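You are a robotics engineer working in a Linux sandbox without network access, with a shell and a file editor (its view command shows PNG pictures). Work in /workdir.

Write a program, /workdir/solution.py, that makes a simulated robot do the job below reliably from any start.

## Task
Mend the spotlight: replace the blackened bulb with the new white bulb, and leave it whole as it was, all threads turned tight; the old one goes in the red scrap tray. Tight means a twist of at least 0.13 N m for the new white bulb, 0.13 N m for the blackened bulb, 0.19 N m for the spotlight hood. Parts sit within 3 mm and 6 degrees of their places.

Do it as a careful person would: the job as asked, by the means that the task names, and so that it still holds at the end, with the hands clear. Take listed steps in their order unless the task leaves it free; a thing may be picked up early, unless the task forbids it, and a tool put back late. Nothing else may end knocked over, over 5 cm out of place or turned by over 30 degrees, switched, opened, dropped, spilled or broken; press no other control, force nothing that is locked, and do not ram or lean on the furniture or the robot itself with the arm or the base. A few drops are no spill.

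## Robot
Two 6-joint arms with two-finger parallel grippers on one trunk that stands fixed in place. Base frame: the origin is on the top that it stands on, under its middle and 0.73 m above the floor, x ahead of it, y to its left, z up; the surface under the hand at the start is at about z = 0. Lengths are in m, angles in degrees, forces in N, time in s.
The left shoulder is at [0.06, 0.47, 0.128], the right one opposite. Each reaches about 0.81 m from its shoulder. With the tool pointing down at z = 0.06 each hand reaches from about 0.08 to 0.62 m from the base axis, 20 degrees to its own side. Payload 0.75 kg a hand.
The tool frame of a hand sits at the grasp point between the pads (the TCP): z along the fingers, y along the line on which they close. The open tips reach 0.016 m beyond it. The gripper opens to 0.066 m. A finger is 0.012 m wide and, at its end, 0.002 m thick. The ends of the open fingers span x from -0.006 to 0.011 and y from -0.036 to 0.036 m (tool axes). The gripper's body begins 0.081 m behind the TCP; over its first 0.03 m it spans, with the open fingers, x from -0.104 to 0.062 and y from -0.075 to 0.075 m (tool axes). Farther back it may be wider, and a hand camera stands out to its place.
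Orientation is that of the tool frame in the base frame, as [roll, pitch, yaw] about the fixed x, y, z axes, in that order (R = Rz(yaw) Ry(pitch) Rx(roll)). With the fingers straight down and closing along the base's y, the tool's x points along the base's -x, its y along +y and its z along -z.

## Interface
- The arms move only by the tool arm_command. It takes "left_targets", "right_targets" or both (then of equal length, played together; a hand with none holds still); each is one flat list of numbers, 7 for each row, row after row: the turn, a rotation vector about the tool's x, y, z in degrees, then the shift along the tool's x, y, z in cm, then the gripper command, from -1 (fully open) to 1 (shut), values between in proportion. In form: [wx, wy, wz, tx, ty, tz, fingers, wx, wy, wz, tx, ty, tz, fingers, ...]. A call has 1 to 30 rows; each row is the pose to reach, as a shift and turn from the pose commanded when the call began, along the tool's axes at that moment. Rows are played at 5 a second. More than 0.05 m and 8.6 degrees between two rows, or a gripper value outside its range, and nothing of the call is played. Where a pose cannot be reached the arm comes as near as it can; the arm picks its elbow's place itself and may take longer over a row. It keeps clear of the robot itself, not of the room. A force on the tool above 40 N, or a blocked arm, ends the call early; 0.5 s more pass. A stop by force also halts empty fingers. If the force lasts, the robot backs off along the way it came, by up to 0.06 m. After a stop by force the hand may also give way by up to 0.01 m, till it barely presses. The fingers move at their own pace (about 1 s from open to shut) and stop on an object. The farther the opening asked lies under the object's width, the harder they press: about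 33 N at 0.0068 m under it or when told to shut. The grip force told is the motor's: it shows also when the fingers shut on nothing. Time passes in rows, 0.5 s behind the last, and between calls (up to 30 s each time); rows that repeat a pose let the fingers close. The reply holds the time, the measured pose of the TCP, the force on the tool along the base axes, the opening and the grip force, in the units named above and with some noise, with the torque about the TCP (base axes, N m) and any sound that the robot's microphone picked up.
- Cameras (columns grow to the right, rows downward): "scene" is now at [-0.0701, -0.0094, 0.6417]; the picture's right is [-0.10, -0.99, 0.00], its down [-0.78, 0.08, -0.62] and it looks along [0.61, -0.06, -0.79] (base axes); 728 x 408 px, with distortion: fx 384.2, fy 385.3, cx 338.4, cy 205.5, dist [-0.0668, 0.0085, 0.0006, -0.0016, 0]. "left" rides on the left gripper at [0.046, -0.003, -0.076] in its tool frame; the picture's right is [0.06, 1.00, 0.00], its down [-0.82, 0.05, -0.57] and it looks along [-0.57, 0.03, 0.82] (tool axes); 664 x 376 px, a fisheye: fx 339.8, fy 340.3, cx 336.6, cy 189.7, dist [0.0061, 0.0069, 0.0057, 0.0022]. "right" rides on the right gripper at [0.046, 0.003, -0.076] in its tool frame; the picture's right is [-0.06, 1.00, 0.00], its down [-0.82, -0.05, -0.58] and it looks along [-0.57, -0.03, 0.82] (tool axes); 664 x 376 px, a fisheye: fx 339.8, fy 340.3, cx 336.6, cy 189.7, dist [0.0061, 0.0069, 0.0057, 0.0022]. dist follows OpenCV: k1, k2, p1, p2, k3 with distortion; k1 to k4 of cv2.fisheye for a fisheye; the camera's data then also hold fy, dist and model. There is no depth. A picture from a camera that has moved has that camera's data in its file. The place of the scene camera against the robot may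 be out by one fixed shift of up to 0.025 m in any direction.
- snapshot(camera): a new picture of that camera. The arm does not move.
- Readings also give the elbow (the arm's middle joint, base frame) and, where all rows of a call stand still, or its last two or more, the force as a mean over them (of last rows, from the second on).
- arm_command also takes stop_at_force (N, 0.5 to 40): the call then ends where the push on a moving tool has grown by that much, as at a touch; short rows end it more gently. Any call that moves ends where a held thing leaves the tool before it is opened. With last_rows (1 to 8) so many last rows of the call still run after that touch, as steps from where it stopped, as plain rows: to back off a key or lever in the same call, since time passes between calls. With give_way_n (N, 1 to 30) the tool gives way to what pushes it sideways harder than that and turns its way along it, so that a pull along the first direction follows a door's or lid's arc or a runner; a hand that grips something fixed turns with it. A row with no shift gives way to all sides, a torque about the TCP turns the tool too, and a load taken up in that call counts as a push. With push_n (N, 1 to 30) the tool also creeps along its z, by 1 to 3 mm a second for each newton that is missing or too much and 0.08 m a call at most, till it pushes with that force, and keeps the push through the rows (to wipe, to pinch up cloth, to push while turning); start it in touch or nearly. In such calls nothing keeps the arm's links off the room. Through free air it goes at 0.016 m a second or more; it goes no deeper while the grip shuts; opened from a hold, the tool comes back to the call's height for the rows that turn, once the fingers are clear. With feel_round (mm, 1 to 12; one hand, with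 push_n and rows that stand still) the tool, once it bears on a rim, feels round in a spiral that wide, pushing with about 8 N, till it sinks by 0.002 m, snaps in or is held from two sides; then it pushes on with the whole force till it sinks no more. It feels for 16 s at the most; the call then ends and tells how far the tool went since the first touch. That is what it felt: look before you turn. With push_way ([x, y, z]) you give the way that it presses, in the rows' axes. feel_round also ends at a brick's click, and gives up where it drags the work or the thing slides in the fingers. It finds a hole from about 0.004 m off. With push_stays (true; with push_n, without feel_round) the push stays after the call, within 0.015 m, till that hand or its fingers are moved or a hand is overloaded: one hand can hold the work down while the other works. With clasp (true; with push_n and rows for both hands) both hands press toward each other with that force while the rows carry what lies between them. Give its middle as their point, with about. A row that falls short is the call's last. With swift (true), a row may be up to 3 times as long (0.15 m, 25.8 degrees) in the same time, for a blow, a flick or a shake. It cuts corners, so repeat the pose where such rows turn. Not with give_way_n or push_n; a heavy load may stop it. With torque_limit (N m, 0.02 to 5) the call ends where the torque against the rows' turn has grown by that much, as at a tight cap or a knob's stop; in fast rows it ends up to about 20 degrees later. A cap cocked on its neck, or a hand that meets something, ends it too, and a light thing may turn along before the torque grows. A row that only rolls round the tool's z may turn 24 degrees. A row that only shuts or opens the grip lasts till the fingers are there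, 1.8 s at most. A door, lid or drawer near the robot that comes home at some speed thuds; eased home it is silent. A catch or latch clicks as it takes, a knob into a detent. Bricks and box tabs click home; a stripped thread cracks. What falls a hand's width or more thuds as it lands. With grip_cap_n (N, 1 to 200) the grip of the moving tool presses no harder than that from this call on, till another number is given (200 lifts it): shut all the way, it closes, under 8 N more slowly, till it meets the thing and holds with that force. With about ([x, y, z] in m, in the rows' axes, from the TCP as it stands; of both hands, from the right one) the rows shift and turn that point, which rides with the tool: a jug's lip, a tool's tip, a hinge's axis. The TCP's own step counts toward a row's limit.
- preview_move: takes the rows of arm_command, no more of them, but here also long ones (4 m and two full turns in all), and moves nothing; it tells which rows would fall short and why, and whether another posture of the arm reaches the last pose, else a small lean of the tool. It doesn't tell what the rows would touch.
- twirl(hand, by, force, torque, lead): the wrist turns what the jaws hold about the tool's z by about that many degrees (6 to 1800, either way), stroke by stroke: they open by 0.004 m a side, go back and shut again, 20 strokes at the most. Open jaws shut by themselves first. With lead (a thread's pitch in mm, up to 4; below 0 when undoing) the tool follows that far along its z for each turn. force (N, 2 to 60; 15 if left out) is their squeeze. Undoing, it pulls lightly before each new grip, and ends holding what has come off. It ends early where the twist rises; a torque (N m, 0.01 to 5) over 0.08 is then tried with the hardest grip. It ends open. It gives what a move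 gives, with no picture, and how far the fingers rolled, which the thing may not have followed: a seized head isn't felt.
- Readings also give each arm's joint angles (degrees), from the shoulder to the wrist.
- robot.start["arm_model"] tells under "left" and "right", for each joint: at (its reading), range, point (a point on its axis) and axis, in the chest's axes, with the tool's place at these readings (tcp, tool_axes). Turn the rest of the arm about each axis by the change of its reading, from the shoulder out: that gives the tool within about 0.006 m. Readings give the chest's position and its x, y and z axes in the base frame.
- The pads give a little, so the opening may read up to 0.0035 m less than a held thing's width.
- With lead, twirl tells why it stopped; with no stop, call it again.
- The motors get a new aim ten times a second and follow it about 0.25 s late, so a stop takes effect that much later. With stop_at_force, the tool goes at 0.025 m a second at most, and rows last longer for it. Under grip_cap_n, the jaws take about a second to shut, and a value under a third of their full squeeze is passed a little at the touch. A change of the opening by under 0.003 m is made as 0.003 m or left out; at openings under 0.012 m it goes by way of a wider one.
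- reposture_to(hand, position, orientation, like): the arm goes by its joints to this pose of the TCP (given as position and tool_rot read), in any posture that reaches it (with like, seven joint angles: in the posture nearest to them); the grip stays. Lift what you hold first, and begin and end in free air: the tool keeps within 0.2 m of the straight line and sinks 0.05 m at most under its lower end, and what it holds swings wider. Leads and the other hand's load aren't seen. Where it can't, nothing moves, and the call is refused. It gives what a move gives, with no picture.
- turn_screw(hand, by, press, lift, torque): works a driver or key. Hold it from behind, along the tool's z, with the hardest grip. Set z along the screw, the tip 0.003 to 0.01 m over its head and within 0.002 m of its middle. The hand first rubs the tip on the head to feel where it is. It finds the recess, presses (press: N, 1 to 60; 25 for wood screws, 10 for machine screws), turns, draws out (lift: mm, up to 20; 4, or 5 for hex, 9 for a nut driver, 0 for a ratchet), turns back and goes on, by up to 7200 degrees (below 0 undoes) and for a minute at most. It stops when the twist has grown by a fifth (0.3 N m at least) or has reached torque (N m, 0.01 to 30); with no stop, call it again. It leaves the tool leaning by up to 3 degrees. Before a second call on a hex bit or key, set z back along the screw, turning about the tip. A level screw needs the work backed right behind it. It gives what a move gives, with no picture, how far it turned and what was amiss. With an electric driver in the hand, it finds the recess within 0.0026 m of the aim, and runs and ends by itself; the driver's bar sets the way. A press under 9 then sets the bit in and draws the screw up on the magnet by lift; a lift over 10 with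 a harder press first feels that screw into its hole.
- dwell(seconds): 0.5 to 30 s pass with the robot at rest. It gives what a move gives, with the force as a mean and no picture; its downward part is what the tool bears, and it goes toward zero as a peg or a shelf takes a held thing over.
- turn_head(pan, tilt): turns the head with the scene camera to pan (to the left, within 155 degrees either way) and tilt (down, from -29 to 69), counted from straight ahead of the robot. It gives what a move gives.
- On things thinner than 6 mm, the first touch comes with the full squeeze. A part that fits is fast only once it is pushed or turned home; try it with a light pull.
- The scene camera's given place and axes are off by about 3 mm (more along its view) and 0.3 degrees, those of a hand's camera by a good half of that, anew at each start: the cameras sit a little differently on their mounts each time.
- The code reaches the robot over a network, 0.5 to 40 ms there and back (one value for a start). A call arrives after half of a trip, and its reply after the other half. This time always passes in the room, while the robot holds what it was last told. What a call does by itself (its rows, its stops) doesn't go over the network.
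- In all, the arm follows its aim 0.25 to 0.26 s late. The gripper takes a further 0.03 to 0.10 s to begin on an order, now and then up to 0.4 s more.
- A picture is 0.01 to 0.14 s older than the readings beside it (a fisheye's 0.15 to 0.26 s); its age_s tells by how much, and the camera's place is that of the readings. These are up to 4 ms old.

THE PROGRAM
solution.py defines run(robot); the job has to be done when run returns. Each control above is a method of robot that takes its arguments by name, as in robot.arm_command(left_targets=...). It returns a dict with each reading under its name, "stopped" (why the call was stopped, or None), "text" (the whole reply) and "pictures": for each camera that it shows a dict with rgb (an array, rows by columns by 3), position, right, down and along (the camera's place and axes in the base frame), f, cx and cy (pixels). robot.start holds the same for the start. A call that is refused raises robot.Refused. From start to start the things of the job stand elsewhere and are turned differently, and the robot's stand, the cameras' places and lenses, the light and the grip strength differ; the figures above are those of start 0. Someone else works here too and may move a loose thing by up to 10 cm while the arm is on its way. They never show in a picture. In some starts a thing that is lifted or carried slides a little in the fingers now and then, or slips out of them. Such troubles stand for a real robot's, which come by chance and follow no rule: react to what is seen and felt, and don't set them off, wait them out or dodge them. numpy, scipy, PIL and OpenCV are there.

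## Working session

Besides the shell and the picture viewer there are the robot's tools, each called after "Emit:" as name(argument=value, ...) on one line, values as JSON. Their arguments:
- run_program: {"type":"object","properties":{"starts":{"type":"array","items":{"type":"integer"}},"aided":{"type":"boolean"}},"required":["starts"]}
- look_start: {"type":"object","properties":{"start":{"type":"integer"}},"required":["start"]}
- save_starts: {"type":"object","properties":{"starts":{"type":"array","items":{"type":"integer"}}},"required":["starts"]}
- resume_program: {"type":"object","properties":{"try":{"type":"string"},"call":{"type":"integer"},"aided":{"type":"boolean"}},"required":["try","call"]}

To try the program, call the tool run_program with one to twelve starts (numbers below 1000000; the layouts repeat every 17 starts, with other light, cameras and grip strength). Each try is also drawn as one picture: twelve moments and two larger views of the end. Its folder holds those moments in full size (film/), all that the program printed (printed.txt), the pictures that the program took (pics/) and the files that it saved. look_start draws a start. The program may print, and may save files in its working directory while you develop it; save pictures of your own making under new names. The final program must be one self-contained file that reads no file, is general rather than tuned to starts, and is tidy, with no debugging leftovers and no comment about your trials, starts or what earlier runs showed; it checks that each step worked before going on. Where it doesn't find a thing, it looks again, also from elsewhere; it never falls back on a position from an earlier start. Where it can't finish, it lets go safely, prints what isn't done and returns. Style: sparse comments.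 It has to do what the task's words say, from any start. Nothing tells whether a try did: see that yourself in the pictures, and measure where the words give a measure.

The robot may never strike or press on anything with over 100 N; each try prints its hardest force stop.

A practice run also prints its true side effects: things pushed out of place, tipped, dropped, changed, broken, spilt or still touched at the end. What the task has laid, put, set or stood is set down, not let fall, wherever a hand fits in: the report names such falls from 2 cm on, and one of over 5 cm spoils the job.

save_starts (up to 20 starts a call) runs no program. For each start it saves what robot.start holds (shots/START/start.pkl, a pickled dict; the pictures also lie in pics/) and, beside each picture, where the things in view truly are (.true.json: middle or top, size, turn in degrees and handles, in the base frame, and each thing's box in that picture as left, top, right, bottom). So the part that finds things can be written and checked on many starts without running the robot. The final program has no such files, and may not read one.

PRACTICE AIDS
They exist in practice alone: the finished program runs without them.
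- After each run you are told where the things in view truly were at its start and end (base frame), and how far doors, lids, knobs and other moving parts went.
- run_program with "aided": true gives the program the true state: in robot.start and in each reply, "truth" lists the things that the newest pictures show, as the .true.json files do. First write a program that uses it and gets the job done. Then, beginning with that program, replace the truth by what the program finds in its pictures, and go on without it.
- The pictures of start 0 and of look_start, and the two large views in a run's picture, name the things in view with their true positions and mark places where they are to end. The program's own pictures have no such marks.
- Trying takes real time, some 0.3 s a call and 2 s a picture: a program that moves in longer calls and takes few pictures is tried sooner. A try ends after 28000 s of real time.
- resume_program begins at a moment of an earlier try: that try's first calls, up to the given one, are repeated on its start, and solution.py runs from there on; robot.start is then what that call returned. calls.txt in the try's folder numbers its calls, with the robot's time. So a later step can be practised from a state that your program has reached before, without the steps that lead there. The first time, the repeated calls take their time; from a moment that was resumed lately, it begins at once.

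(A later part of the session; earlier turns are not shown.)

View /workdir/pics/mont0.png

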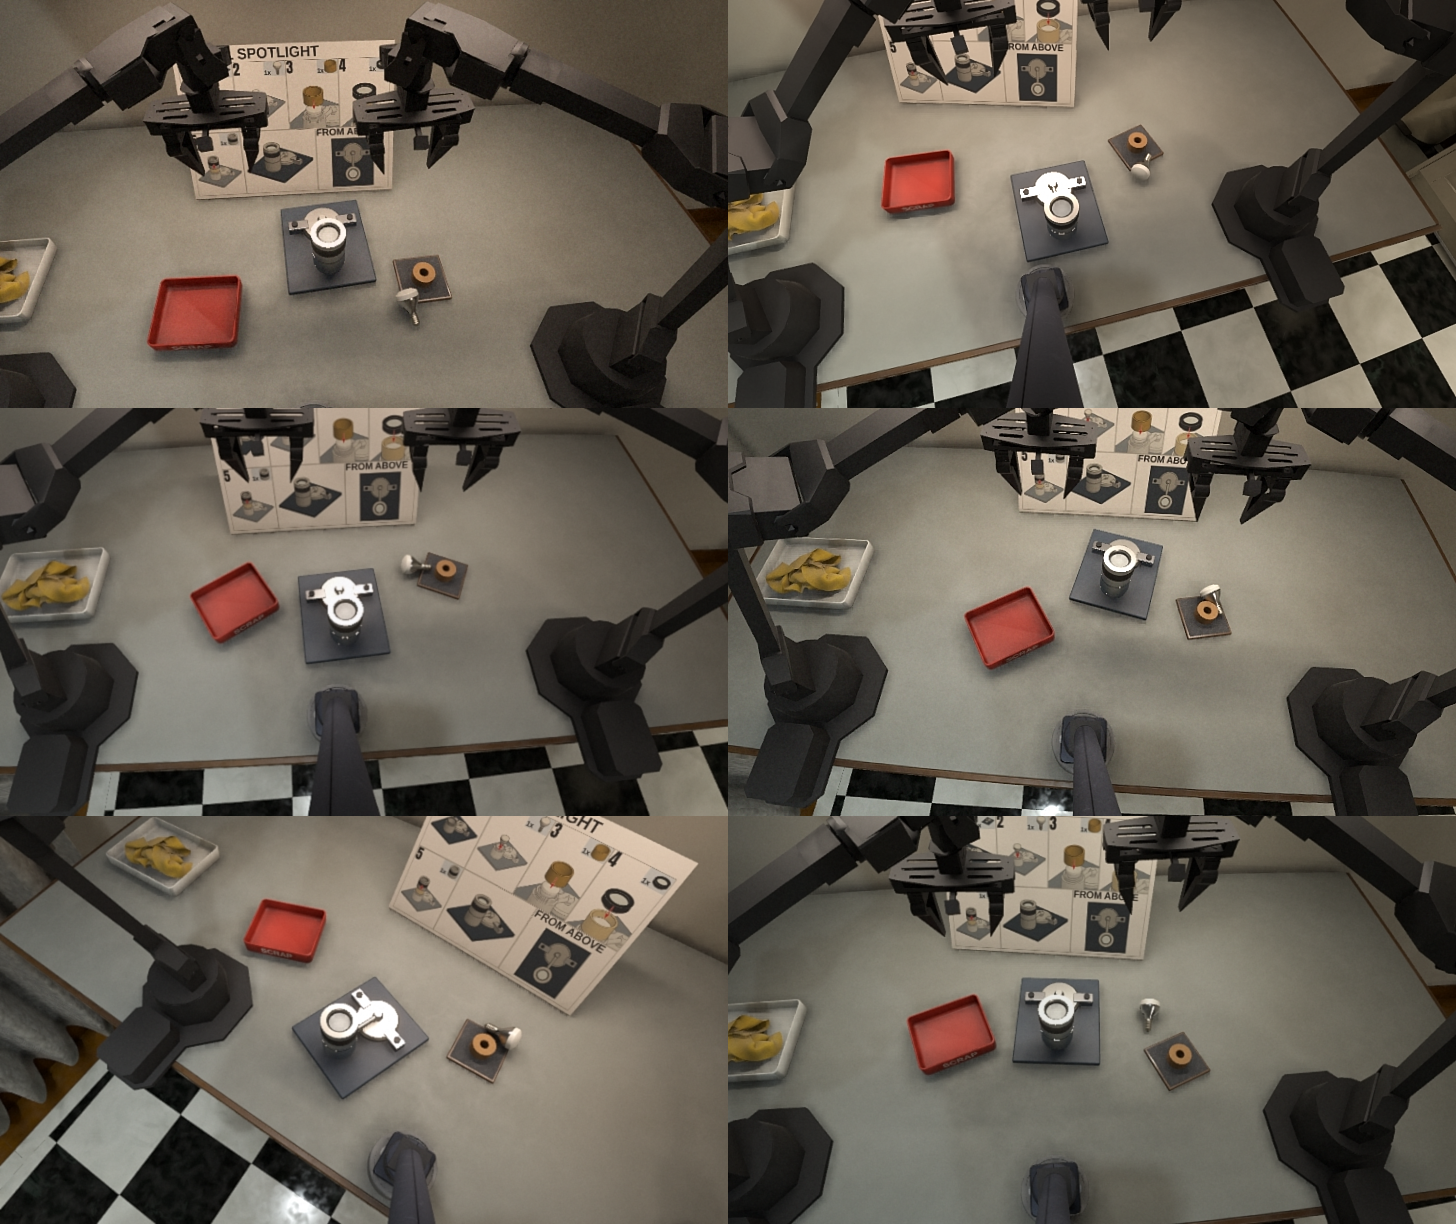

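View /workdir/pics/mont6.png

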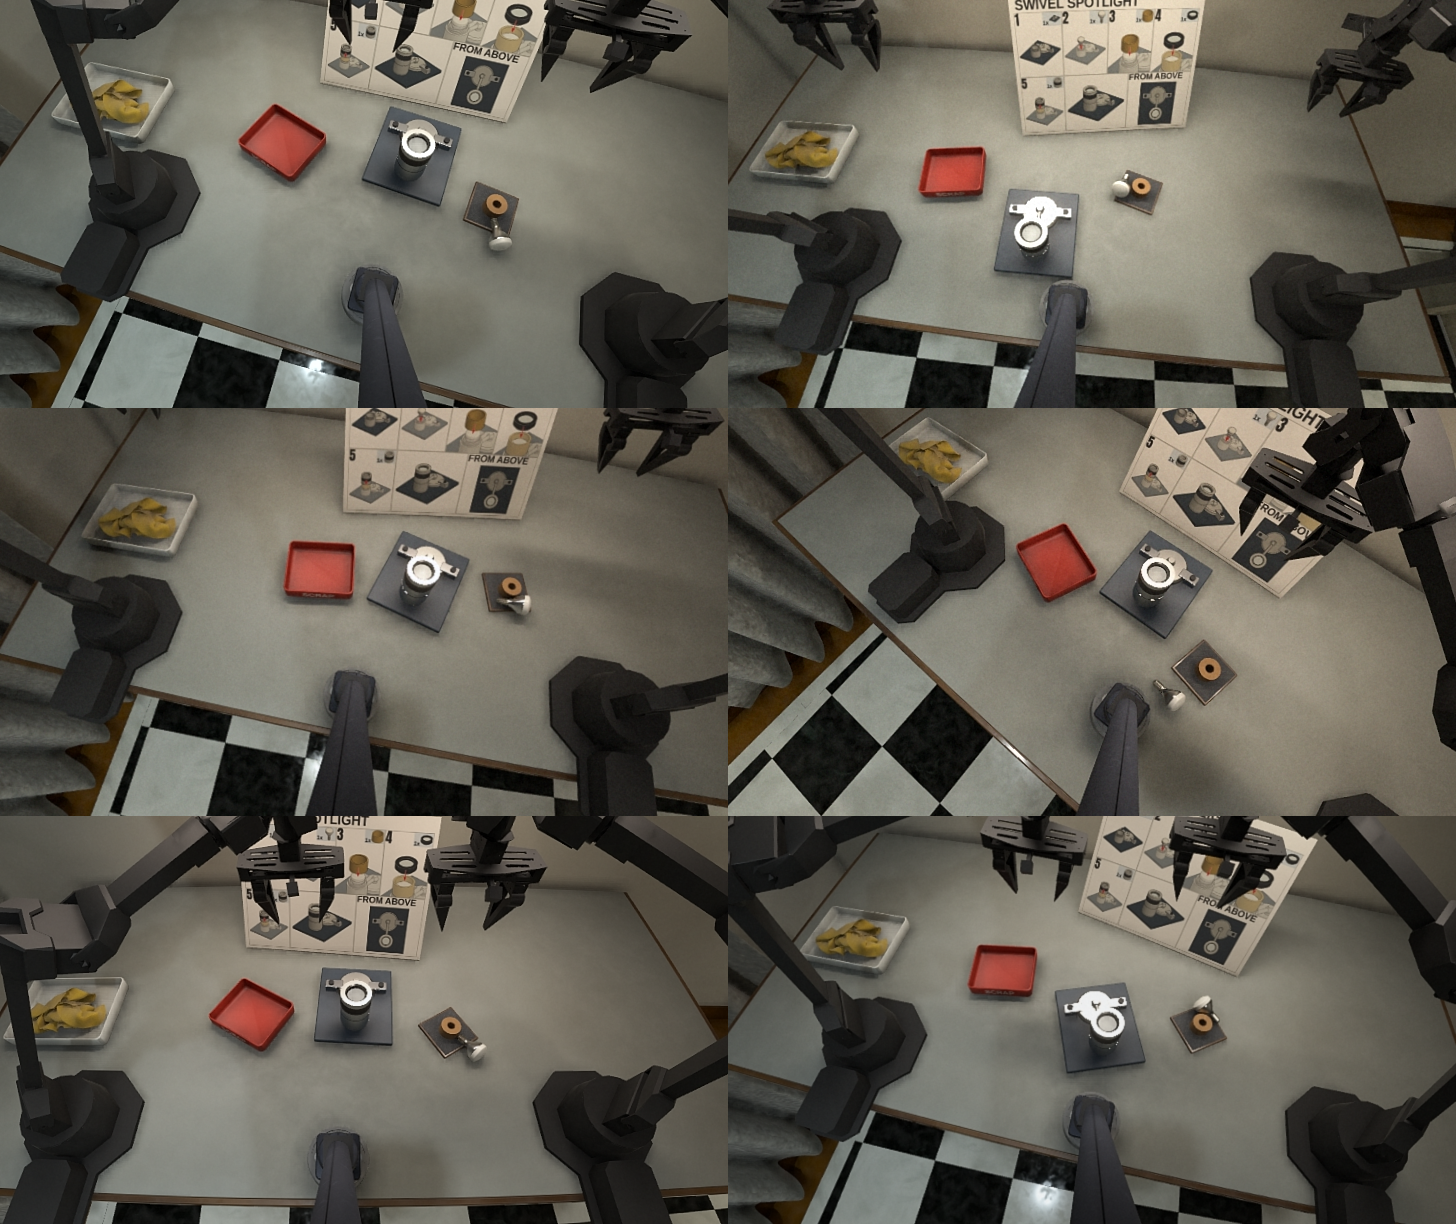

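View /workdir/pics/mont12.png

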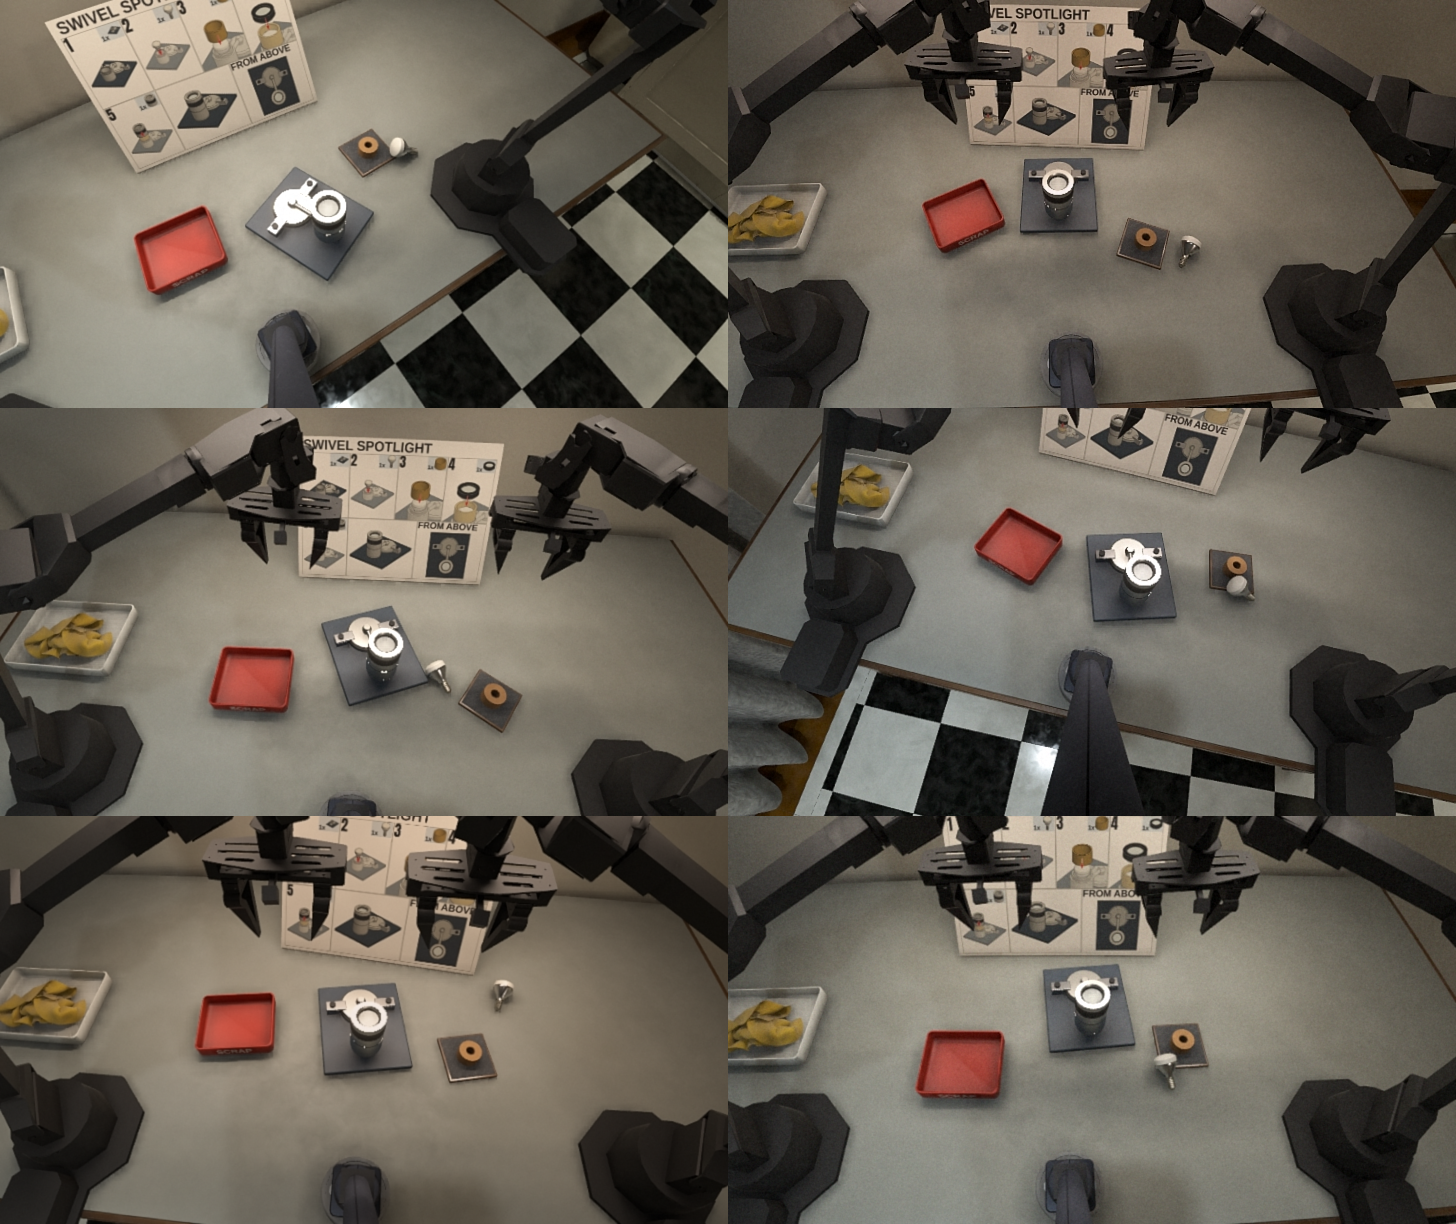

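```bash
cd /workdir; python3 -c "
import json,pickle
for s in range(20):
    d=pickle.load(open(f'shots/{s}/start.pkl','rb'))
    print(s,'L',d['left_position'],d['left_tool_rot'],'R',d['right_position'],d['right_tool_rot'],d['head pan, tilt'],d['pictures']['scene']['position'],d['left_gripper_width'],d['right_gripper_width'],d['arm_model']['right']['point'][0],d['chest position'])
for n in ['swivel spotlight','spotlight hood','frosted lens','new white bulb','bulb board','red scrap tray','leaflet']:
  print(n)
  for s in range(20):
    t=json.load(open(f'shots/{s}/pics/000_scene.true.json'))['things']
    for x in t:
        if x['name']==n: print('  ',s,x['centre'],x['size'],x['yaw'],x['tilt'],x['foot_top_z'])
print({x['name'] for s in range(20) for c in ['scene','left','right'] for x in json.load(open(f'shots/{s}/pics/000_{c}.true.json'))['things']})
"
```

```text
0 L [0.3371, 0.1021, 0.2396] [179.3, -0.5, 179.7] R [0.3133, -0.1617, 0.2404] [-179.3, -0.6, -179.8] [-6.0, 52.0] [-0.0701 -0.0094  0.6417] 0.066 0.066 [0.06, -0.47, -0.048] [0.0002, 0.0, 0.1281]
1 L [0.2855, 0.04, 0.2806] [179.2, -0.4, 179.7] R [0.2918, -0.1994, 0.2828] [-179.5, -0.5, -179.7] [-13.0, 65.3] [-0.0909 -0.016   0.623 ] 0.0659 0.0659 [0.06, -0.47, -0.048] [-0.0001, 0.0, 0.128]
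2 L [0.3408, 0.0889, 0.2392] [179.3, -0.6, 179.6] R [0.3019, -0.1829, 0.2408] [-179.3, -0.5, -179.8] [-3.4, 63.7] [-0.0868 -0.0043  0.625 ] 0.0661 0.0661 [0.06, -0.47, -0.048] [-0.0001, -0.0001, 0.1281]
3 L [0.3394, 0.0952, 0.2391] [179.2, -0.6, 179.6] R [0.3068, -0.1746, 0.2404] [-179.4, -0.5, -179.8] [4.0, 62.7] [-0.0852  0.0052  0.6263] 0.0659 0.0659 [0.06, -0.47, -0.048] [-0.0, 0.0, 0.128]
4 L [0.3227, 0.443, 0.3397] [180.0, -0.6, -179.9] R [0.3957, -0.4705, 0.2032] [-179.9, -0.8, -179.8] [32.7, 63.7] [-0.0983  0.0397  0.625 ] 0.066 0.066 [0.06, -0.47, -0.048] [0.0, -0.0001, 0.128]
5 L [0.3362, 0.1057, 0.2392] [179.2, -0.6, 179.7] R [0.3152, -0.1587, 0.2862] [-179.4, -0.5, -179.7] [-4.0, 59.5] [-0.0802 -0.0055  0.6306] 0.0659 0.0659 [0.06, -0.47, -0.048] [-0.0, -0.0001, 0.1279]
6 L [0.3371, 0.1035, 0.2391] [179.2, -0.5, 179.7] R [0.3071, -0.1754, 0.2773] [-179.5, -0.4, -179.7] [15.7, 67.5] [-0.0954  0.0181  0.6203] 0.066 0.066 [0.06, -0.47, -0.048] [0.0001, -0.0, 0.128]
7 L [0.3118, 0.3875, 0.29] [179.9, -0.6, -180.0] R [0.3956, -0.47, 0.2039] [-179.9, -0.8, -179.8] [6.2, 63.0] [-0.086   0.0081  0.6258] 0.0659 0.0659 [0.06, -0.47, -0.048] [-0.0001, -0.0001, 0.1281]
8 L [0.3954, 0.4695, 0.2347] [179.9, -1.0, -180.0] R [0.4178, -0.3752, 0.2406] [-179.9, -0.8, -179.9] [11.1, 67.5] [-0.0941  0.0129  0.6203] 0.0659 0.0659 [0.06, -0.47, -0.048] [-0.0002, 0.0002, 0.1279]
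9 L [0.2934, 0.3529, 0.3643] [179.6, -0.7, -180.0] R [0.2885, -0.0176, 0.2385] [-179.1, -0.5, -179.8] [39.1, 68.8] [-0.1095  0.0409  0.6189] 0.066 0.066 [0.06, -0.47, -0.048] [-0.0001, -0.0, 0.1279]
10 L [0.346, 0.067, 0.2394] [179.2, -0.5, 179.7] R [0.2979, -0.1891, 0.2702] [-179.5, -0.5, -179.7] [0.1, 59.1] [-7.950e-02  2.000e-04  6.311e-01] 0.0659 0.0659 [0.06, -0.47, -0.048] [0.0001, 0.0001, 0.1279]
11 L [0.311, 0.167, 0.2405] [179.3, -0.5, 179.7] R [0.3374, -0.1037, 0.2651] [-179.3, -0.5, -179.8] [12.6, 63.4] [-0.088   0.0161  0.6253] 0.0659 0.0659 [0.06, -0.47, -0.048] [-0.0001, 0.0, 0.128]
12 L [0.3958, 0.4697, 0.2037] [179.8, -0.7, -180.0] R [0.3032, -0.3899, 0.345] [-179.7, -0.6, 180.0] [-31.5, 62.6] [-0.0959 -0.0393  0.6264] 0.066 0.066 [0.06, -0.47, -0.048] [0.0, -0.0001, 0.1279]
13 L [0.3272, 0.1323, 0.2607] [179.3, -0.6, 179.7] R [0.3293, -0.1263, 0.2399] [-179.3, -0.5, -179.8] [-1.8, 58.1] [-0.0781 -0.0026  0.6326] 0.0659 0.0659 [0.06, -0.47, -0.048] [0.0, -0.0, 0.1282]
14 L [0.3331, 0.1141, 0.2391] [179.3, -0.6, 179.7] R [0.3425, -0.2386, 0.2407] [-179.4, -0.6, -179.8] [4.2, 53.4] [-0.0716  0.0065  0.6396] 0.066 0.066 [0.06, -0.47, -0.048] [0.0, -0.0003, 0.128]
15 L [0.3461, 0.064, 0.2387] [179.2, -0.6, 179.6] R [0.3524, -0.2239, 0.2403] [-179.3, -0.6, -179.8] [13.3, 68.8] [-0.0968  0.0149  0.6188] 0.0659 0.0659 [0.06, -0.47, -0.048] [-0.0002, -0.0, 0.1283]
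16 L [0.2677, 0.1067, 0.2895] [179.3, -0.6, 179.7] R [0.2662, -0.1103, 0.2896] [-179.3, -0.5, -179.7] [4.2, 58.4] [-0.0786  0.006   0.6322] 0.0661 0.0661 [0.06, -0.47, -0.048] [-0.0001, 0.0002, 0.128]
17 L [0.3369, 0.103, 0.2394] [179.3, -0.5, 179.7] R [0.3123, -0.1637, 0.2405] [-179.3, -0.5, -179.8] [-1.4, 59.3] [-0.0798 -0.002   0.631 ] 0.0659 0.0659 [0.06, -0.47, -0.048] [0.0001, 0.0, 0.1281]
18 L [0.3488, 0.0509, 0.2384] [179.2, -0.5, 179.7] R [0.3098, -0.2806, 0.3114] [-179.6, -0.6, -179.8] [10.0, 58.2] [-0.0794  0.0143  0.6324] 0.0661 0.0661 [0.06, -0.47, -0.048] [-0.0, 0.0001, 0.1281]
19 L [0.3358, 0.1073, 0.2393] [179.2, -0.6, 179.7] R [0.3264, -0.1345, 0.2401] [-179.3, -0.6, -179.8] [0.2, 64.0] [-8.710e-02  3.000e-04  6.246e-01] 0.066 0.066 [0.06, -0.47, -0.048] [0.0001, -0.0001, 0.1281]
swivel spotlight
   0 [0.333, -0.043, 0.034] [0.16, 0.19, 0.068] -86.0 0 [0.0, 0.068]
   1 [0.165, -0.058, 0.034] [0.16, 0.19, 0.068] -90.0 0 [0.0, 0.068]
   2 [0.2, -0.02, 0.034] [0.16, 0.19, 0.068] -86.0 0 [0.0, 0.068]
   3 [0.349, -0.057, 0.034] [0.16, 0.19, 0.068] -103.0 0 [0.0, 0.068]
   4 [0.16, 0.169, 0.034] [0.16, 0.19, 0.068] -112.0 0 [0.0, 0.068]
   5 [0.311, -0.023, 0.034] [0.16, 0.19, 0.068] -96.0 0 [0.0, 0.068]
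   6 [0.302, -0.016, 0.034] [0.16, 0.19, 0.068] -95.0 0 [0.0, 0.068]
   7 [0.157, 0.077, 0.034] [0.16, 0.19, 0.068] -89.0 0 [0.0, 0.068]
   8 [0.27, -0.098, 0.034] [0.16, 0.19, 0.068] -107.0 0 [0.0, 0.068]
   9 [0.262, 0.09, 0.034] [0.16, 0.19, 0.068] -89.0 0 [0.0, 0.068]
   10 [0.321, -0.035, 0.034] [0.16, 0.19, 0.068] -93.0 0 [0.0, 0.068]
   11 [0.201, 0.021, 0.034] [0.16, 0.19, 0.068] -69.0 0 [0.0, 0.068]
   12 [0.179, -0.137, 0.034] [0.16, 0.19, 0.068] -65.0 0 [0.0, 0.068]
   13 [0.349, 0.013, 0.034] [0.16, 0.19, 0.068] -91.0 0 [0.0, 0.068]
   14 [0.315, -0.026, 0.034] [0.16, 0.19, 0.068] -69.0 0 [0.0, 0.068]
   15 [0.223, -0.041, 0.034] [0.16, 0.19, 0.068] -74.0 0 [0.0, 0.068]
   16 [0.301, 0.002, 0.034] [0.16, 0.19, 0.068] -81.0 0 [0.0, 0.068]
   17 [0.333, -0.043, 0.034] [0.16, 0.19, 0.068] -86.0 0 [0.0, 0.068]
   18 [0.165, -0.058, 0.034] [0.16, 0.19, 0.068] -90.0 0 [0.0, 0.068]
   19 [0.2, -0.02, 0.034] [0.16, 0.19, 0.068] -86.0 0 [0.0, 0.068]
spotlight hood
   0 [0.288, -0.046, 0.086] [0.058, 0.057, 0.051] -86.0 0 [0.06, 0.111]
   1 [0.12, -0.058, 0.086] [0.058, 0.057, 0.051] -90.0 0 [0.06, 0.111]
   2 [0.155, -0.023, 0.086] [0.058, 0.057, 0.051] -86.0 0 [0.06, 0.111]
   3 [0.305, -0.047, 0.086] [0.058, 0.057, 0.051] -103.0 0 [0.06, 0.111]
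   4 [0.118, 0.186, 0.086] [0.058, 0.057, 0.051] -112.0 0 [0.06, 0.111]
   5 [0.266, -0.019, 0.086] [0.058, 0.057, 0.051] -96.0 0 [0.06, 0.111]
   6 [0.257, -0.012, 0.086] [0.058, 0.057, 0.051] -95.0 0 [0.06, 0.111]
   7 [0.112, 0.076, 0.086] [0.058, 0.057, 0.051] -89.0 0 [0.06, 0.111]
   8 [0.227, -0.085, 0.086] [0.058, 0.057, 0.051] -107.0 0 [0.06, 0.111]
   9 [0.217, 0.089, 0.086] [0.058, 0.057, 0.051] -89.0 0 [0.06, 0.111]
   10 [0.276, -0.032, 0.086] [0.058, 0.057, 0.051] -93.0 0 [0.06, 0.111]
   11 [0.159, 0.005, 0.086] [0.058, 0.057, 0.051] -69.0 0 [0.06, 0.111]
   12 [0.138, -0.156, 0.086] [0.058, 0.057, 0.051] -65.0 0 [0.06, 0.111]
   13 [0.304, 0.013, 0.086] [0.058, 0.057, 0.051] -91.0 0 [0.06, 0.111]
   14 [0.273, -0.043, 0.086] [0.058, 0.057, 0.051] -69.0 0 [0.06, 0.111]
   15 [0.18, -0.053, 0.086] [0.058, 0.057, 0.051] -74.0 0 [0.06, 0.111]
   16 [0.257, -0.005, 0.086] [0.058, 0.057, 0.051] -81.0 0 [0.06, 0.111]
   17 [0.288, -0.046, 0.086] [0.058, 0.057, 0.051] -86.0 0 [0.06, 0.111]
   18 [0.12, -0.058, 0.086] [0.058, 0.057, 0.051] -90.0 0 [0.06, 0.111]
   19 [0.155, -0.023, 0.086] [0.058, 0.057, 0.051] -86.0 0 [0.06, 0.111]
frosted lens
   0 [0.288, -0.046, 0.099] [0.049, 0.049, 0.017] -86.0 0 [0.09, 0.107]
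   1 [0.12, -0.058, 0.099] [0.049, 0.049, 0.017] -90.0 0 [0.09, 0.107]
   2 [0.155, -0.023, 0.099] [0.049, 0.049, 0.017] -86.0 0 [0.09, 0.107]
   3 [0.305, -0.047, 0.099] [0.049, 0.049, 0.017] -103.0 0 [0.09, 0.107]
   4 [0.118, 0.186, 0.099] [0.049, 0.049, 0.017] -112.0 0 [0.09, 0.107]
   5 [0.266, -0.019, 0.099] [0.049, 0.049, 0.017] -96.0 0 [0.09, 0.107]
   6 [0.257, -0.012, 0.099] [0.049, 0.049, 0.017] -95.0 0 [0.09, 0.107]
   7 [0.112, 0.076, 0.099] [0.049, 0.049, 0.017] -89.0 0 [0.09, 0.107]
   8 [0.227, -0.085, 0.099] [0.049, 0.049, 0.017] -107.0 0 [0.09, 0.107]
   9 [0.217, 0.089, 0.099] [0.049, 0.049, 0.017] -89.0 0 [0.09, 0.107]
   10 [0.276, -0.032, 0.099] [0.049, 0.049, 0.017] -93.0 0 [0.09, 0.107]
   11 [0.159, 0.005, 0.099] [0.049, 0.049, 0.017] -69.0 0 [0.09, 0.107]
   12 [0.138, -0.156, 0.099] [0.049, 0.049, 0.017] -65.0 0 [0.09, 0.107]
   13 [0.304, 0.013, 0.099] [0.049, 0.049, 0.017] -91.0 0 [0.09, 0.107]
   14 [0.273, -0.043, 0.099] [0.049, 0.049, 0.017] -69.0 0 [0.09, 0.107]
   15 [0.18, -0.053, 0.099] [0.049, 0.049, 0.017] -74.0 0 [0.09, 0.107]
   16 [0.257, -0.005, 0.099] [0.049, 0.049, 0.017] -81.0 0 [0.09, 0.107]
   17 [0.288, -0.046, 0.099] [0.049, 0.049, 0.017] -86.0 0 [0.09, 0.107]
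   18 [0.12, -0.058, 0.099] [0.049, 0.049, 0.017] -90.0 0 [0.09, 0.107]
   19 [0.155, -0.023, 0.099] [0.049, 0.049, 0.017] -86.0 0 [0.09, 0.107]
new white bulb
   0 [0.183, -0.178, 0.019] [0.039, 0.039, 0.064] -165.0 62 [-0.013, 0.051]
   1 [0.215, -0.256, 0.018] [0.039, 0.039, 0.064] -43.0 84 [-0.005, 0.041]
   2 [0.295, -0.182, 0.018] [0.039, 0.039, 0.064] -96.0 84 [-0.005, 0.041]
   3 [0.283, -0.248, 0.023] [0.039, 0.039, 0.064] -151.0 73 [-0.005, 0.051]
   4 [0.289, -0.043, 0.023] [0.039, 0.039, 0.064] 82.0 73 [-0.005, 0.051]
   5 [0.301, -0.199, 0.015] [0.039, 0.039, 0.064] -110.0 73 [-0.019, 0.049]
   6 [0.173, -0.197, 0.018] [0.039, 0.039, 0.064] 19.0 84 [-0.005, 0.041]
   7 [0.285, -0.097, 0.023] [0.039, 0.039, 0.064] 48.0 73 [-0.012, 0.058]
   8 [0.243, -0.289, 0.023] [0.039, 0.039, 0.064] 81.0 73 [-0.005, 0.051]
   9 [0.082, -0.048, 0.015] [0.039, 0.039, 0.064] 164.0 73 [-0.016, 0.046]
   10 [0.215, -0.262, 0.018] [0.039, 0.039, 0.064] 46.0 84 [-0.005, 0.041]
   11 [0.278, -0.204, 0.023] [0.039, 0.039, 0.064] -124.0 73 [-0.005, 0.051]
   12 [0.211, -0.383, 0.019] [0.039, 0.039, 0.064] -115.0 62 [-0.013, 0.052]
   13 [0.195, -0.236, 0.015] [0.039, 0.039, 0.064] -120.0 73 [-0.014, 0.044]
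   14 [0.262, -0.157, 0.015] [0.039, 0.039, 0.064] -65.0 73 [-0.019, 0.048]
   15 [0.234, -0.264, 0.019] [0.039, 0.039, 0.064] -101.0 62 [-0.013, 0.051]
   16 [0.386, -0.273, 0.015] [0.039, 0.039, 0.064] -99.0 73 [-0.02, 0.05]
   17 [0.183, -0.178, 0.019] [0.039, 0.039, 0.064] -165.0 62 [-0.013, 0.051]
   18 [0.215, -0.256, 0.018] [0.039, 0.039, 0.064] -43.0 84 [-0.005, 0.041]
   19 [0.295, -0.182, 0.018] [0.039, 0.039, 0.064] -96.0 84 [-0.005, 0.041]
bulb board
   0 [0.242, -0.212, 0.015] [0.09, 0.09, 0.03] -88.0 0 [0.0, 0.03]
   1 [0.271, -0.258, 0.015] [0.09, 0.09, 0.03] -74.0 0 [0.0, 0.03]
   2 [0.278, -0.238, 0.015] [0.09, 0.09, 0.03] -115.0 0 [0.0, 0.03]
   3 [0.257, -0.228, 0.015] [0.09, 0.09, 0.03] -79.0 0 [0.0, 0.03]
   5 [0.208, -0.236, 0.015] [0.09, 0.09, 0.03] -69.0 0 [0.0, 0.03]
   6 [0.225, -0.187, 0.015] [0.09, 0.09, 0.03] -99.0 0 [0.0, 0.03]
   7 [0.278, -0.136, 0.015] [0.09, 0.09, 0.03] -108.0 0 [0.0, 0.03]
   8 [0.277, -0.283, 0.015] [0.09, 0.09, 0.03] -79.0 0 [0.0, 0.03]
   9 [0.163, -0.084, 0.015] [0.09, 0.09, 0.03] -103.0 0 [0.0, 0.03]
   10 [0.254, -0.228, 0.015] [0.09, 0.09, 0.03] -60.0 0 [0.0, 0.03]
   11 [0.243, -0.189, 0.015] [0.09, 0.09, 0.03] -56.0 0 [0.0, 0.03]
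   12 [0.254, -0.318, 0.015] [0.09, 0.09, 0.03] -87.0 0 [0.0, 0.03]
   13 [0.225, -0.156, 0.015] [0.09, 0.09, 0.03] -112.0 0 [0.0, 0.03]
   14 [0.229, -0.25, 0.015] [0.09, 0.09, 0.03] -125.0 0 [0.0, 0.03]
   15 [0.282, -0.244, 0.015] [0.09, 0.09, 0.03] -86.0 0 [0.0, 0.03]
   16 [0.25, -0.193, 0.015] [0.09, 0.09, 0.03] -79.0 0 [0.0, 0.03]
   17 [0.242, -0.212, 0.015] [0.09, 0.09, 0.03] -88.0 0 [0.0, 0.03]
   18 [0.271, -0.258, 0.015] [0.09, 0.09, 0.03] -74.0 0 [0.0, 0.03]
   19 [0.278, -0.238, 0.015] [0.09, 0.09, 0.03] -115.0 0 [0.0, 0.03]
red scrap tray
   0 [0.21, 0.185, 0.015] [0.14, 0.12, 0.03] -92.0 0 [0.0, 0.03]
   1 [0.287, 0.208, 0.015] [0.14, 0.12, 0.03] -95.0 0 [0.0, 0.03]
   2 [0.234, 0.191, 0.015] [0.14, 0.12, 0.03] -59.0 0 [0.0, 0.03]
   3 [0.201, 0.15, 0.015] [0.14, 0.12, 0.03] -59.0 0 [0.0, 0.03]
   4 [0.272, 0.414, 0.015] [0.14, 0.12, 0.03] -72.0 0 [0.0, 0.03]
   5 [0.288, 0.179, 0.015] [0.14, 0.12, 0.03] -70.0 0 [0.0, 0.03]
   6 [0.25, 0.246, 0.015] [0.14, 0.12, 0.03] -110.0 0 [0.0, 0.03]
   7 [0.277, 0.296, 0.015] [0.14, 0.12, 0.03] -81.0 0 [0.0, 0.03]
   9 [0.162, 0.277, 0.015] [0.14, 0.12, 0.03] -113.0 0 [0.0, 0.03]
   10 [0.291, 0.182, 0.015] [0.14, 0.12, 0.03] -121.0 0 [0.0, 0.03]
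   11 [0.286, 0.254, 0.015] [0.14, 0.12, 0.03] -81.0 0 [0.0, 0.03]
   12 [0.246, 0.094, 0.015] [0.14, 0.12, 0.03] -94.0 0 [0.0, 0.03]
   13 [0.296, 0.212, 0.015] [0.14, 0.12, 0.03] -63.0 0 [0.0, 0.03]
   14 [0.235, 0.195, 0.015] [0.14, 0.12, 0.03] -88.0 0 [0.0, 0.03]
   15 [0.233, 0.189, 0.015] [0.14, 0.12, 0.03] -109.0 0 [0.0, 0.03]
   16 [0.284, 0.24, 0.015] [0.14, 0.12, 0.03] -83.0 0 [0.0, 0.03]
   17 [0.21, 0.185, 0.015] [0.14, 0.12, 0.03] -92.0 0 [0.0, 0.03]
   18 [0.287, 0.208, 0.015] [0.14, 0.12, 0.03] -95.0 0 [0.0, 0.03]
   19 [0.234, 0.191, 0.015] [0.14, 0.12, 0.03] -59.0 0 [0.0, 0.03]
leaflet
   0 [0.56, 0.01, 0.133] [0.42, 0.193, 0.265] -91.0 0 [0.0, 0.265]
   1 [0.56, 0.023, 0.133] [0.42, 0.193, 0.265] -106.0 0 [0.0, 0.265]
   2 [0.512, 0.008, 0.133] [0.42, 0.193, 0.265] -90.0 0 [0.0, 0.265]
   3 [0.602, -0.034, 0.133] [0.42, 0.193, 0.265] -90.0 0 [0.0, 0.265]
   5 [0.573, -0.023, 0.133] [0.42, 0.193, 0.265] -99.0 0 [0.0, 0.265]
   6 [0.529, 0.015, 0.133] [0.42, 0.193, 0.265] -89.0 0 [0.0, 0.265]
   8 [0.539, -0.099, 0.133] [0.42, 0.193, 0.265] -81.0 0 [0.0, 0.265]
   9 [0.496, 0.076, 0.133] [0.42, 0.193, 0.265] -91.0 0 [0.0, 0.265]
   10 [0.565, 0.008, 0.133] [0.42, 0.193, 0.265] -96.0 0 [0.0, 0.265]
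   11 [0.547, -0.1, 0.133] [0.42, 0.193, 0.265] -106.0 0 [0.0, 0.265]
   13 [0.581, 0.007, 0.133] [0.42, 0.193, 0.265] -94.0 0 [0.0, 0.265]
   14 [0.605, -0.061, 0.133] [0.42, 0.193, 0.265] -89.0 0 [0.0, 0.265]
   15 [0.579, 0.003, 0.133] [0.42, 0.193, 0.265] -94.0 0 [0.0, 0.265]
   16 [0.564, -0.029, 0.133] [0.42, 0.193, 0.265] -96.0 0 [0.0, 0.265]
   17 [0.56, 0.01, 0.133] [0.42, 0.193, 0.265] -91.0 0 [0.0, 0.265]
   18 [0.56, 0.023, 0.133] [0.42, 0.193, 0.265] -106.0 0 [0.0, 0.265]
   19 [0.512, 0.008, 0.133] [0.42, 0.193, 0.265] -90.0 0 [0.0, 0.265]
{'yellow napkin', 'new white bulb', 'bulb board', 'swivel spotlight', 'spotlight hood', 'leaflet', 'red scrap tray', 'white linen tub', 'dud tray', 'frosted lens'}
```

```bash
mkdir -p /workdir/dev; cd /workdir; cat > dev/base.py <<'EOF'
import pickle
import numpy as np
import cv2
from scipy.spatial.transform import Rotation as Rot


def rpy(a):
    return Rot.from_euler('xyz', a, degrees=True).as_matrix()


def rotv(v):
    return Rot.from_rotvec(v, degrees=True).as_matrix()


def down(yaw=0.0):
    return rotv([0, 0, yaw]) @ np.diag([-1.0, 1.0, -1.0])


class Arm:
    def __init__(self, robot, side):
        self.robot, self.side = robot, side
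        self.take(robot.start)
        self.cp, self.cR = self.p.copy(), self.R.copy()
        self.g = -1.0

    def take(self, r):
        s = self.side
        self.r = r
        self.p = np.array(r[s + '_position'])
        self.R = rpy(r[s + '_tool_rot'])
        self.f = np.array(r[s + '_wrist_force'])
        self.w = r[s + '_gripper_width']
        return r

    def rows(self, p, R, g, step=0.04, turn=8.0, hold=0):
        d = self.cR.T @ (p - self.cp)
        w = Rot.from_matrix(self.cR.T @ R).as_rotvec(degrees=True)
        n = max(1, int(np.ceil(max(np.linalg.norm(d) / step, np.linalg.norm(w) / turn))))
        out = []
        for i in list(range(1, n + 1)) + [n] * hold:
            out += [*(w * i / n), *(100 * d * i / n), g]
        return [float(x) for x in out]

    def go(self, p=None, R=None, g=None, step=0.04, turn=8.0, hold=0, **kw):
        p = self.cp if p is None else np.array(p, float)
        R = self.cR if R is None else R
        g = self.g if g is None else g
        r = self.robot.arm_command(**{self.side + '_targets': self.rows(p, R, g, step, turn, hold)}, **kw)
        self.cp, self.cR, self.g = p.copy(), R.copy(), g
        self.take(r)
        e = Rot.from_matrix(self.R @ R.T).as_rotvec(degrees=True)
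        print(self.side, 't', r['t'], 'cmd', p.round(4), 'err mm', (1000 * (self.p - p)).round(1), 'deg', e.round(1), 'F', self.f, 'T', r[self.side + '_wrist_torque'], 'w', self.w, 'gf', r[self.side + '_grip_force'], 'stop', r['stopped'], list(r.get('pictures', {})))
        return r
EOF
cat > dev/e1.py <<'EOF'

def run(robot):
    R = Arm(robot, 'right'); L = Arm(robot, 'left')
    r = L.go([0.3, 0.35, 0.28], down(0))
    print(r['text']); print(r.keys())
    R.go([0.3, -0.35, 0.28], down(0))
    r = robot.turn_head(pan=0, tilt=40)
    print(r['text'], r['pictures'].keys())
    r = robot.snapshot(camera='scene')
    print(r['text'], r['pictures'].keys(), r.keys())
    print(r.get('truth'))
    for y in (-0.13, -0.03, 0.07, 0.14):
        for z in (0.26, 0.17):
            R.go([0.46 if z > 0.2 else 0.42, y, z], rotv([0, -20, 0]) @ down(0), hold=2)
            robot.snapshot(camera='right')
    R.go([0.3, -0.046, 0.2], down(0), hold=2)
    for z in (0.18, 0.15, 0.135):
        R.go([0.288, -0.046, z], down(0), hold=2)
        robot.snapshot(camera='right')
    R.go([0.288, -0.046, 0.2], down(0), hold=2)
    R.go([0.288, -0.13, 0.11], rotv([0, 0, 90]) @ rotv([0, -50, 0]) @ down(0), hold=2)
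    robot.snapshot(camera='right')
    R.go([0.288, -0.10, 0.07], rotv([0, 0, 90]) @ rotv([0, -45, 0]) @ down(0), hold=2)
    robot.snapshot(camera='right')
    R.go([0.288, -0.13, 0.15])
    R.go([0.183, -0.178, 0.1], down(0), hold=2)
    robot.snapshot(camera='right')
    R.go([0.173, -0.178, 0.07], down(0), hold=2)
    r = robot.snapshot(camera='right')
    print(r.get('truth'))
    R.go([0.173, -0.178, 0.2], down(0), hold=2)
EOF
cat dev/base.py dev/e1.py > solution.py
```

```text
(no output)
```

Emit:
run_program(starts=[0], aided=true)

```text
start 0: the program ran to its end; ended at 35 s after 38 calls; force stops 2, the hardest at 62 N; side effects: none; picture: runs/003_start0/film.png
truly, at the start (base frame, m): swivel spotlight middle [0.333, -0.043, 0.034], turned -86.0 degrees; frosted lens middle [0.288, -0.046, 0.099], turned -86.0 degrees; new white bulb middle [0.183, -0.178, 0.019], turned -165.0 degrees; spotlight hood middle [0.288, -0.046, 0.086], turned -86.0 degrees; dud tray top [0.21, 0.185, 0.004], turned -92.0 degrees; bulb board middle [0.242, -0.212, 0.015], turned -88.0 degrees; red scrap tray middle [0.21, 0.185, 0.015], turned -92.0 degrees; leaflet middle [0.56, 0.01, 0.133], turned -91.0 degrees
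truly, at the end (base frame, m): swivel spotlight middle [0.276, -0.131, 0.034], turned -55.0 degrees; frosted lens middle [0.24, -0.157, 0.099], turned -56.0 degrees; new white bulb middle [0.077, -0.223, 0.015], turned -19.0 degrees; spotlight hood middle [0.239, -0.157, 0.086], turned -44.0 degrees; dud tray top [0.21, 0.185, 0.004], turned -92.0 degrees; bulb board middle [0.251, -0.296, 0.015], turned -87.0 degrees; red scrap tray middle [0.21, 0.185, 0.015], turned -92.0 degrees; yellow napkin middle [0.287, 0.592, 0.023], its own corners [[0.274, 0.602, 0.007], [0.323, 0.527, 0.005], [0.292, 0.556, 0.046], [0.3, 0.644, 0.005]], 15% lying open; white linen tub middle [0.3, 0.595, 0.015], turned -90.0 degrees
): the force on the tool passed its limit at 43 N (the readings are from after the stop); the commanded pose is now the measured one []
right t 27.7 cmd [ 0.288 -0.1    0.07 ] err mm [ -43.4 -113.9  -39.7] deg [  0.4   0.7 -11.7] F [-0.3 -2.6  5.1] T [-0.04, 0.14, 0.19] w 0.066 gf 0.0 stop stopped in row 2 (right hand): the force on the tool passed its limit at 62 N (the readings are from after the stop); the commanded pose is now the measured one []
right t 28.9 cmd [ 0.288 -0.13   0.15 ] err mm [ -51.  -115.6  -43.5] deg [  0.2   1.6 -12.1] F [ 0.3  0.5 -1.7] T [0.04, -0.03, -0.06] w 0.066 gf 0.0 stop None []
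right t 32.4 cmd [ 0.183 -0.178  0.1  ] err mm [-56.7 -94.4 -37.5] deg [  0.2   0.6 -11.9] F [ 0.6 -2.1 -1.1] T [0.07, -0.04, 0.03] w 0.066 gf 0.0 stop None []
right t 33.5 cmd [ 0.173 -0.178  0.07 ] err mm [-55.7 -88.5 -34.6] deg [  0.6   0.4 -12.1] F [ 0.7 -0.1  1.5] T [-0.1, -0.03, 0.02] w 0.066 gf 0.0 stop None []
[{'name': 'swivel spotlight', 'centre': [0.276, -0.131, 0.034], 'size': [0.16, 0.19, 0.068], 'yaw': -55.0, 'tilt': 0, 'foot_top_z': [0.0, 0.068]}, {'name': 'frosted lens', 'centre': [0.24, -0.157, 0.099], 'size': [0.049, 0.049, 0.017], 'yaw': -56.0, 'tilt': 0, 'foot_top_z': [0.09, 0.107]}, {'name': 'new white bulb', 'centre': [0.077, -0.223, 0.015], 'size': [0.039, 0.039, 0.064], 'yaw': -19.0, 'tilt': 73, 'foot_top_z': [-0.019, 0.049]}, {'name': 'spotlight hood', 'centre': [0.239, -0.157, 0.086], 'size': [0.058, 0.057, 0.051], 'yaw': -44.0, 'tilt': 0, 'foot_top_z': [0.06, 0.111]}, {'name': 'dud tray', 'top': [0.21, 0.185, 0.004], 'size': [0.134, 0.114], 'yaw': -92.0}, {'name': 'bulb board', 'centre': [0.251, -0.296, 0.015], 'size': [0.09, 0.09, 0.03], 'yaw': -87.0, 'tilt': 0, 'foot_top_z': [0.0, 0.03]}, {'name': 'red scrap tray', 'centre': [0.21, 0.185, 0.015], 'size': [0.14, 0.12, 0.03], 'yaw': -92.0, 'tilt': 0, 'foot_top_z': [0.0, 0.03]}, {'name': 'yellow napkin', 'centre': [0.287, 0.592, 0.023], 'corners': [[0.308, 0.661, 0.026], [0.259, 0.679, 0.027], [0.273, 0.513, 0.02], [0.349, 0.555, 0.009]], 'top_z': 0.053, 'own_corners': [[0.274, 0.602, 0.007], [0.323, 0.527, 0.005], [0.292, 0.556, 0.046], [0.3, 0.644, 0.005]], 'lies_open': 0.15}, {'name': 'white linen tub', 'centre': [0.3, 0.595, 0.015], 'size': [0.22, 0.16, 0.03], 'yaw': -90.0, 'tilt': 0, 'foot_top_z': [0.0, 0.03]}]
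right t 35.2 cmd [ 0.173 -0.178  0.2  ] err mm [-56.  -92.3 -42.6] deg [ -0.5   1.  -12.1] F [-0.3  0.5 -2.4] T [0.08, 0.01, -0.02] w 0.066 gf 0.1 stop None []
```

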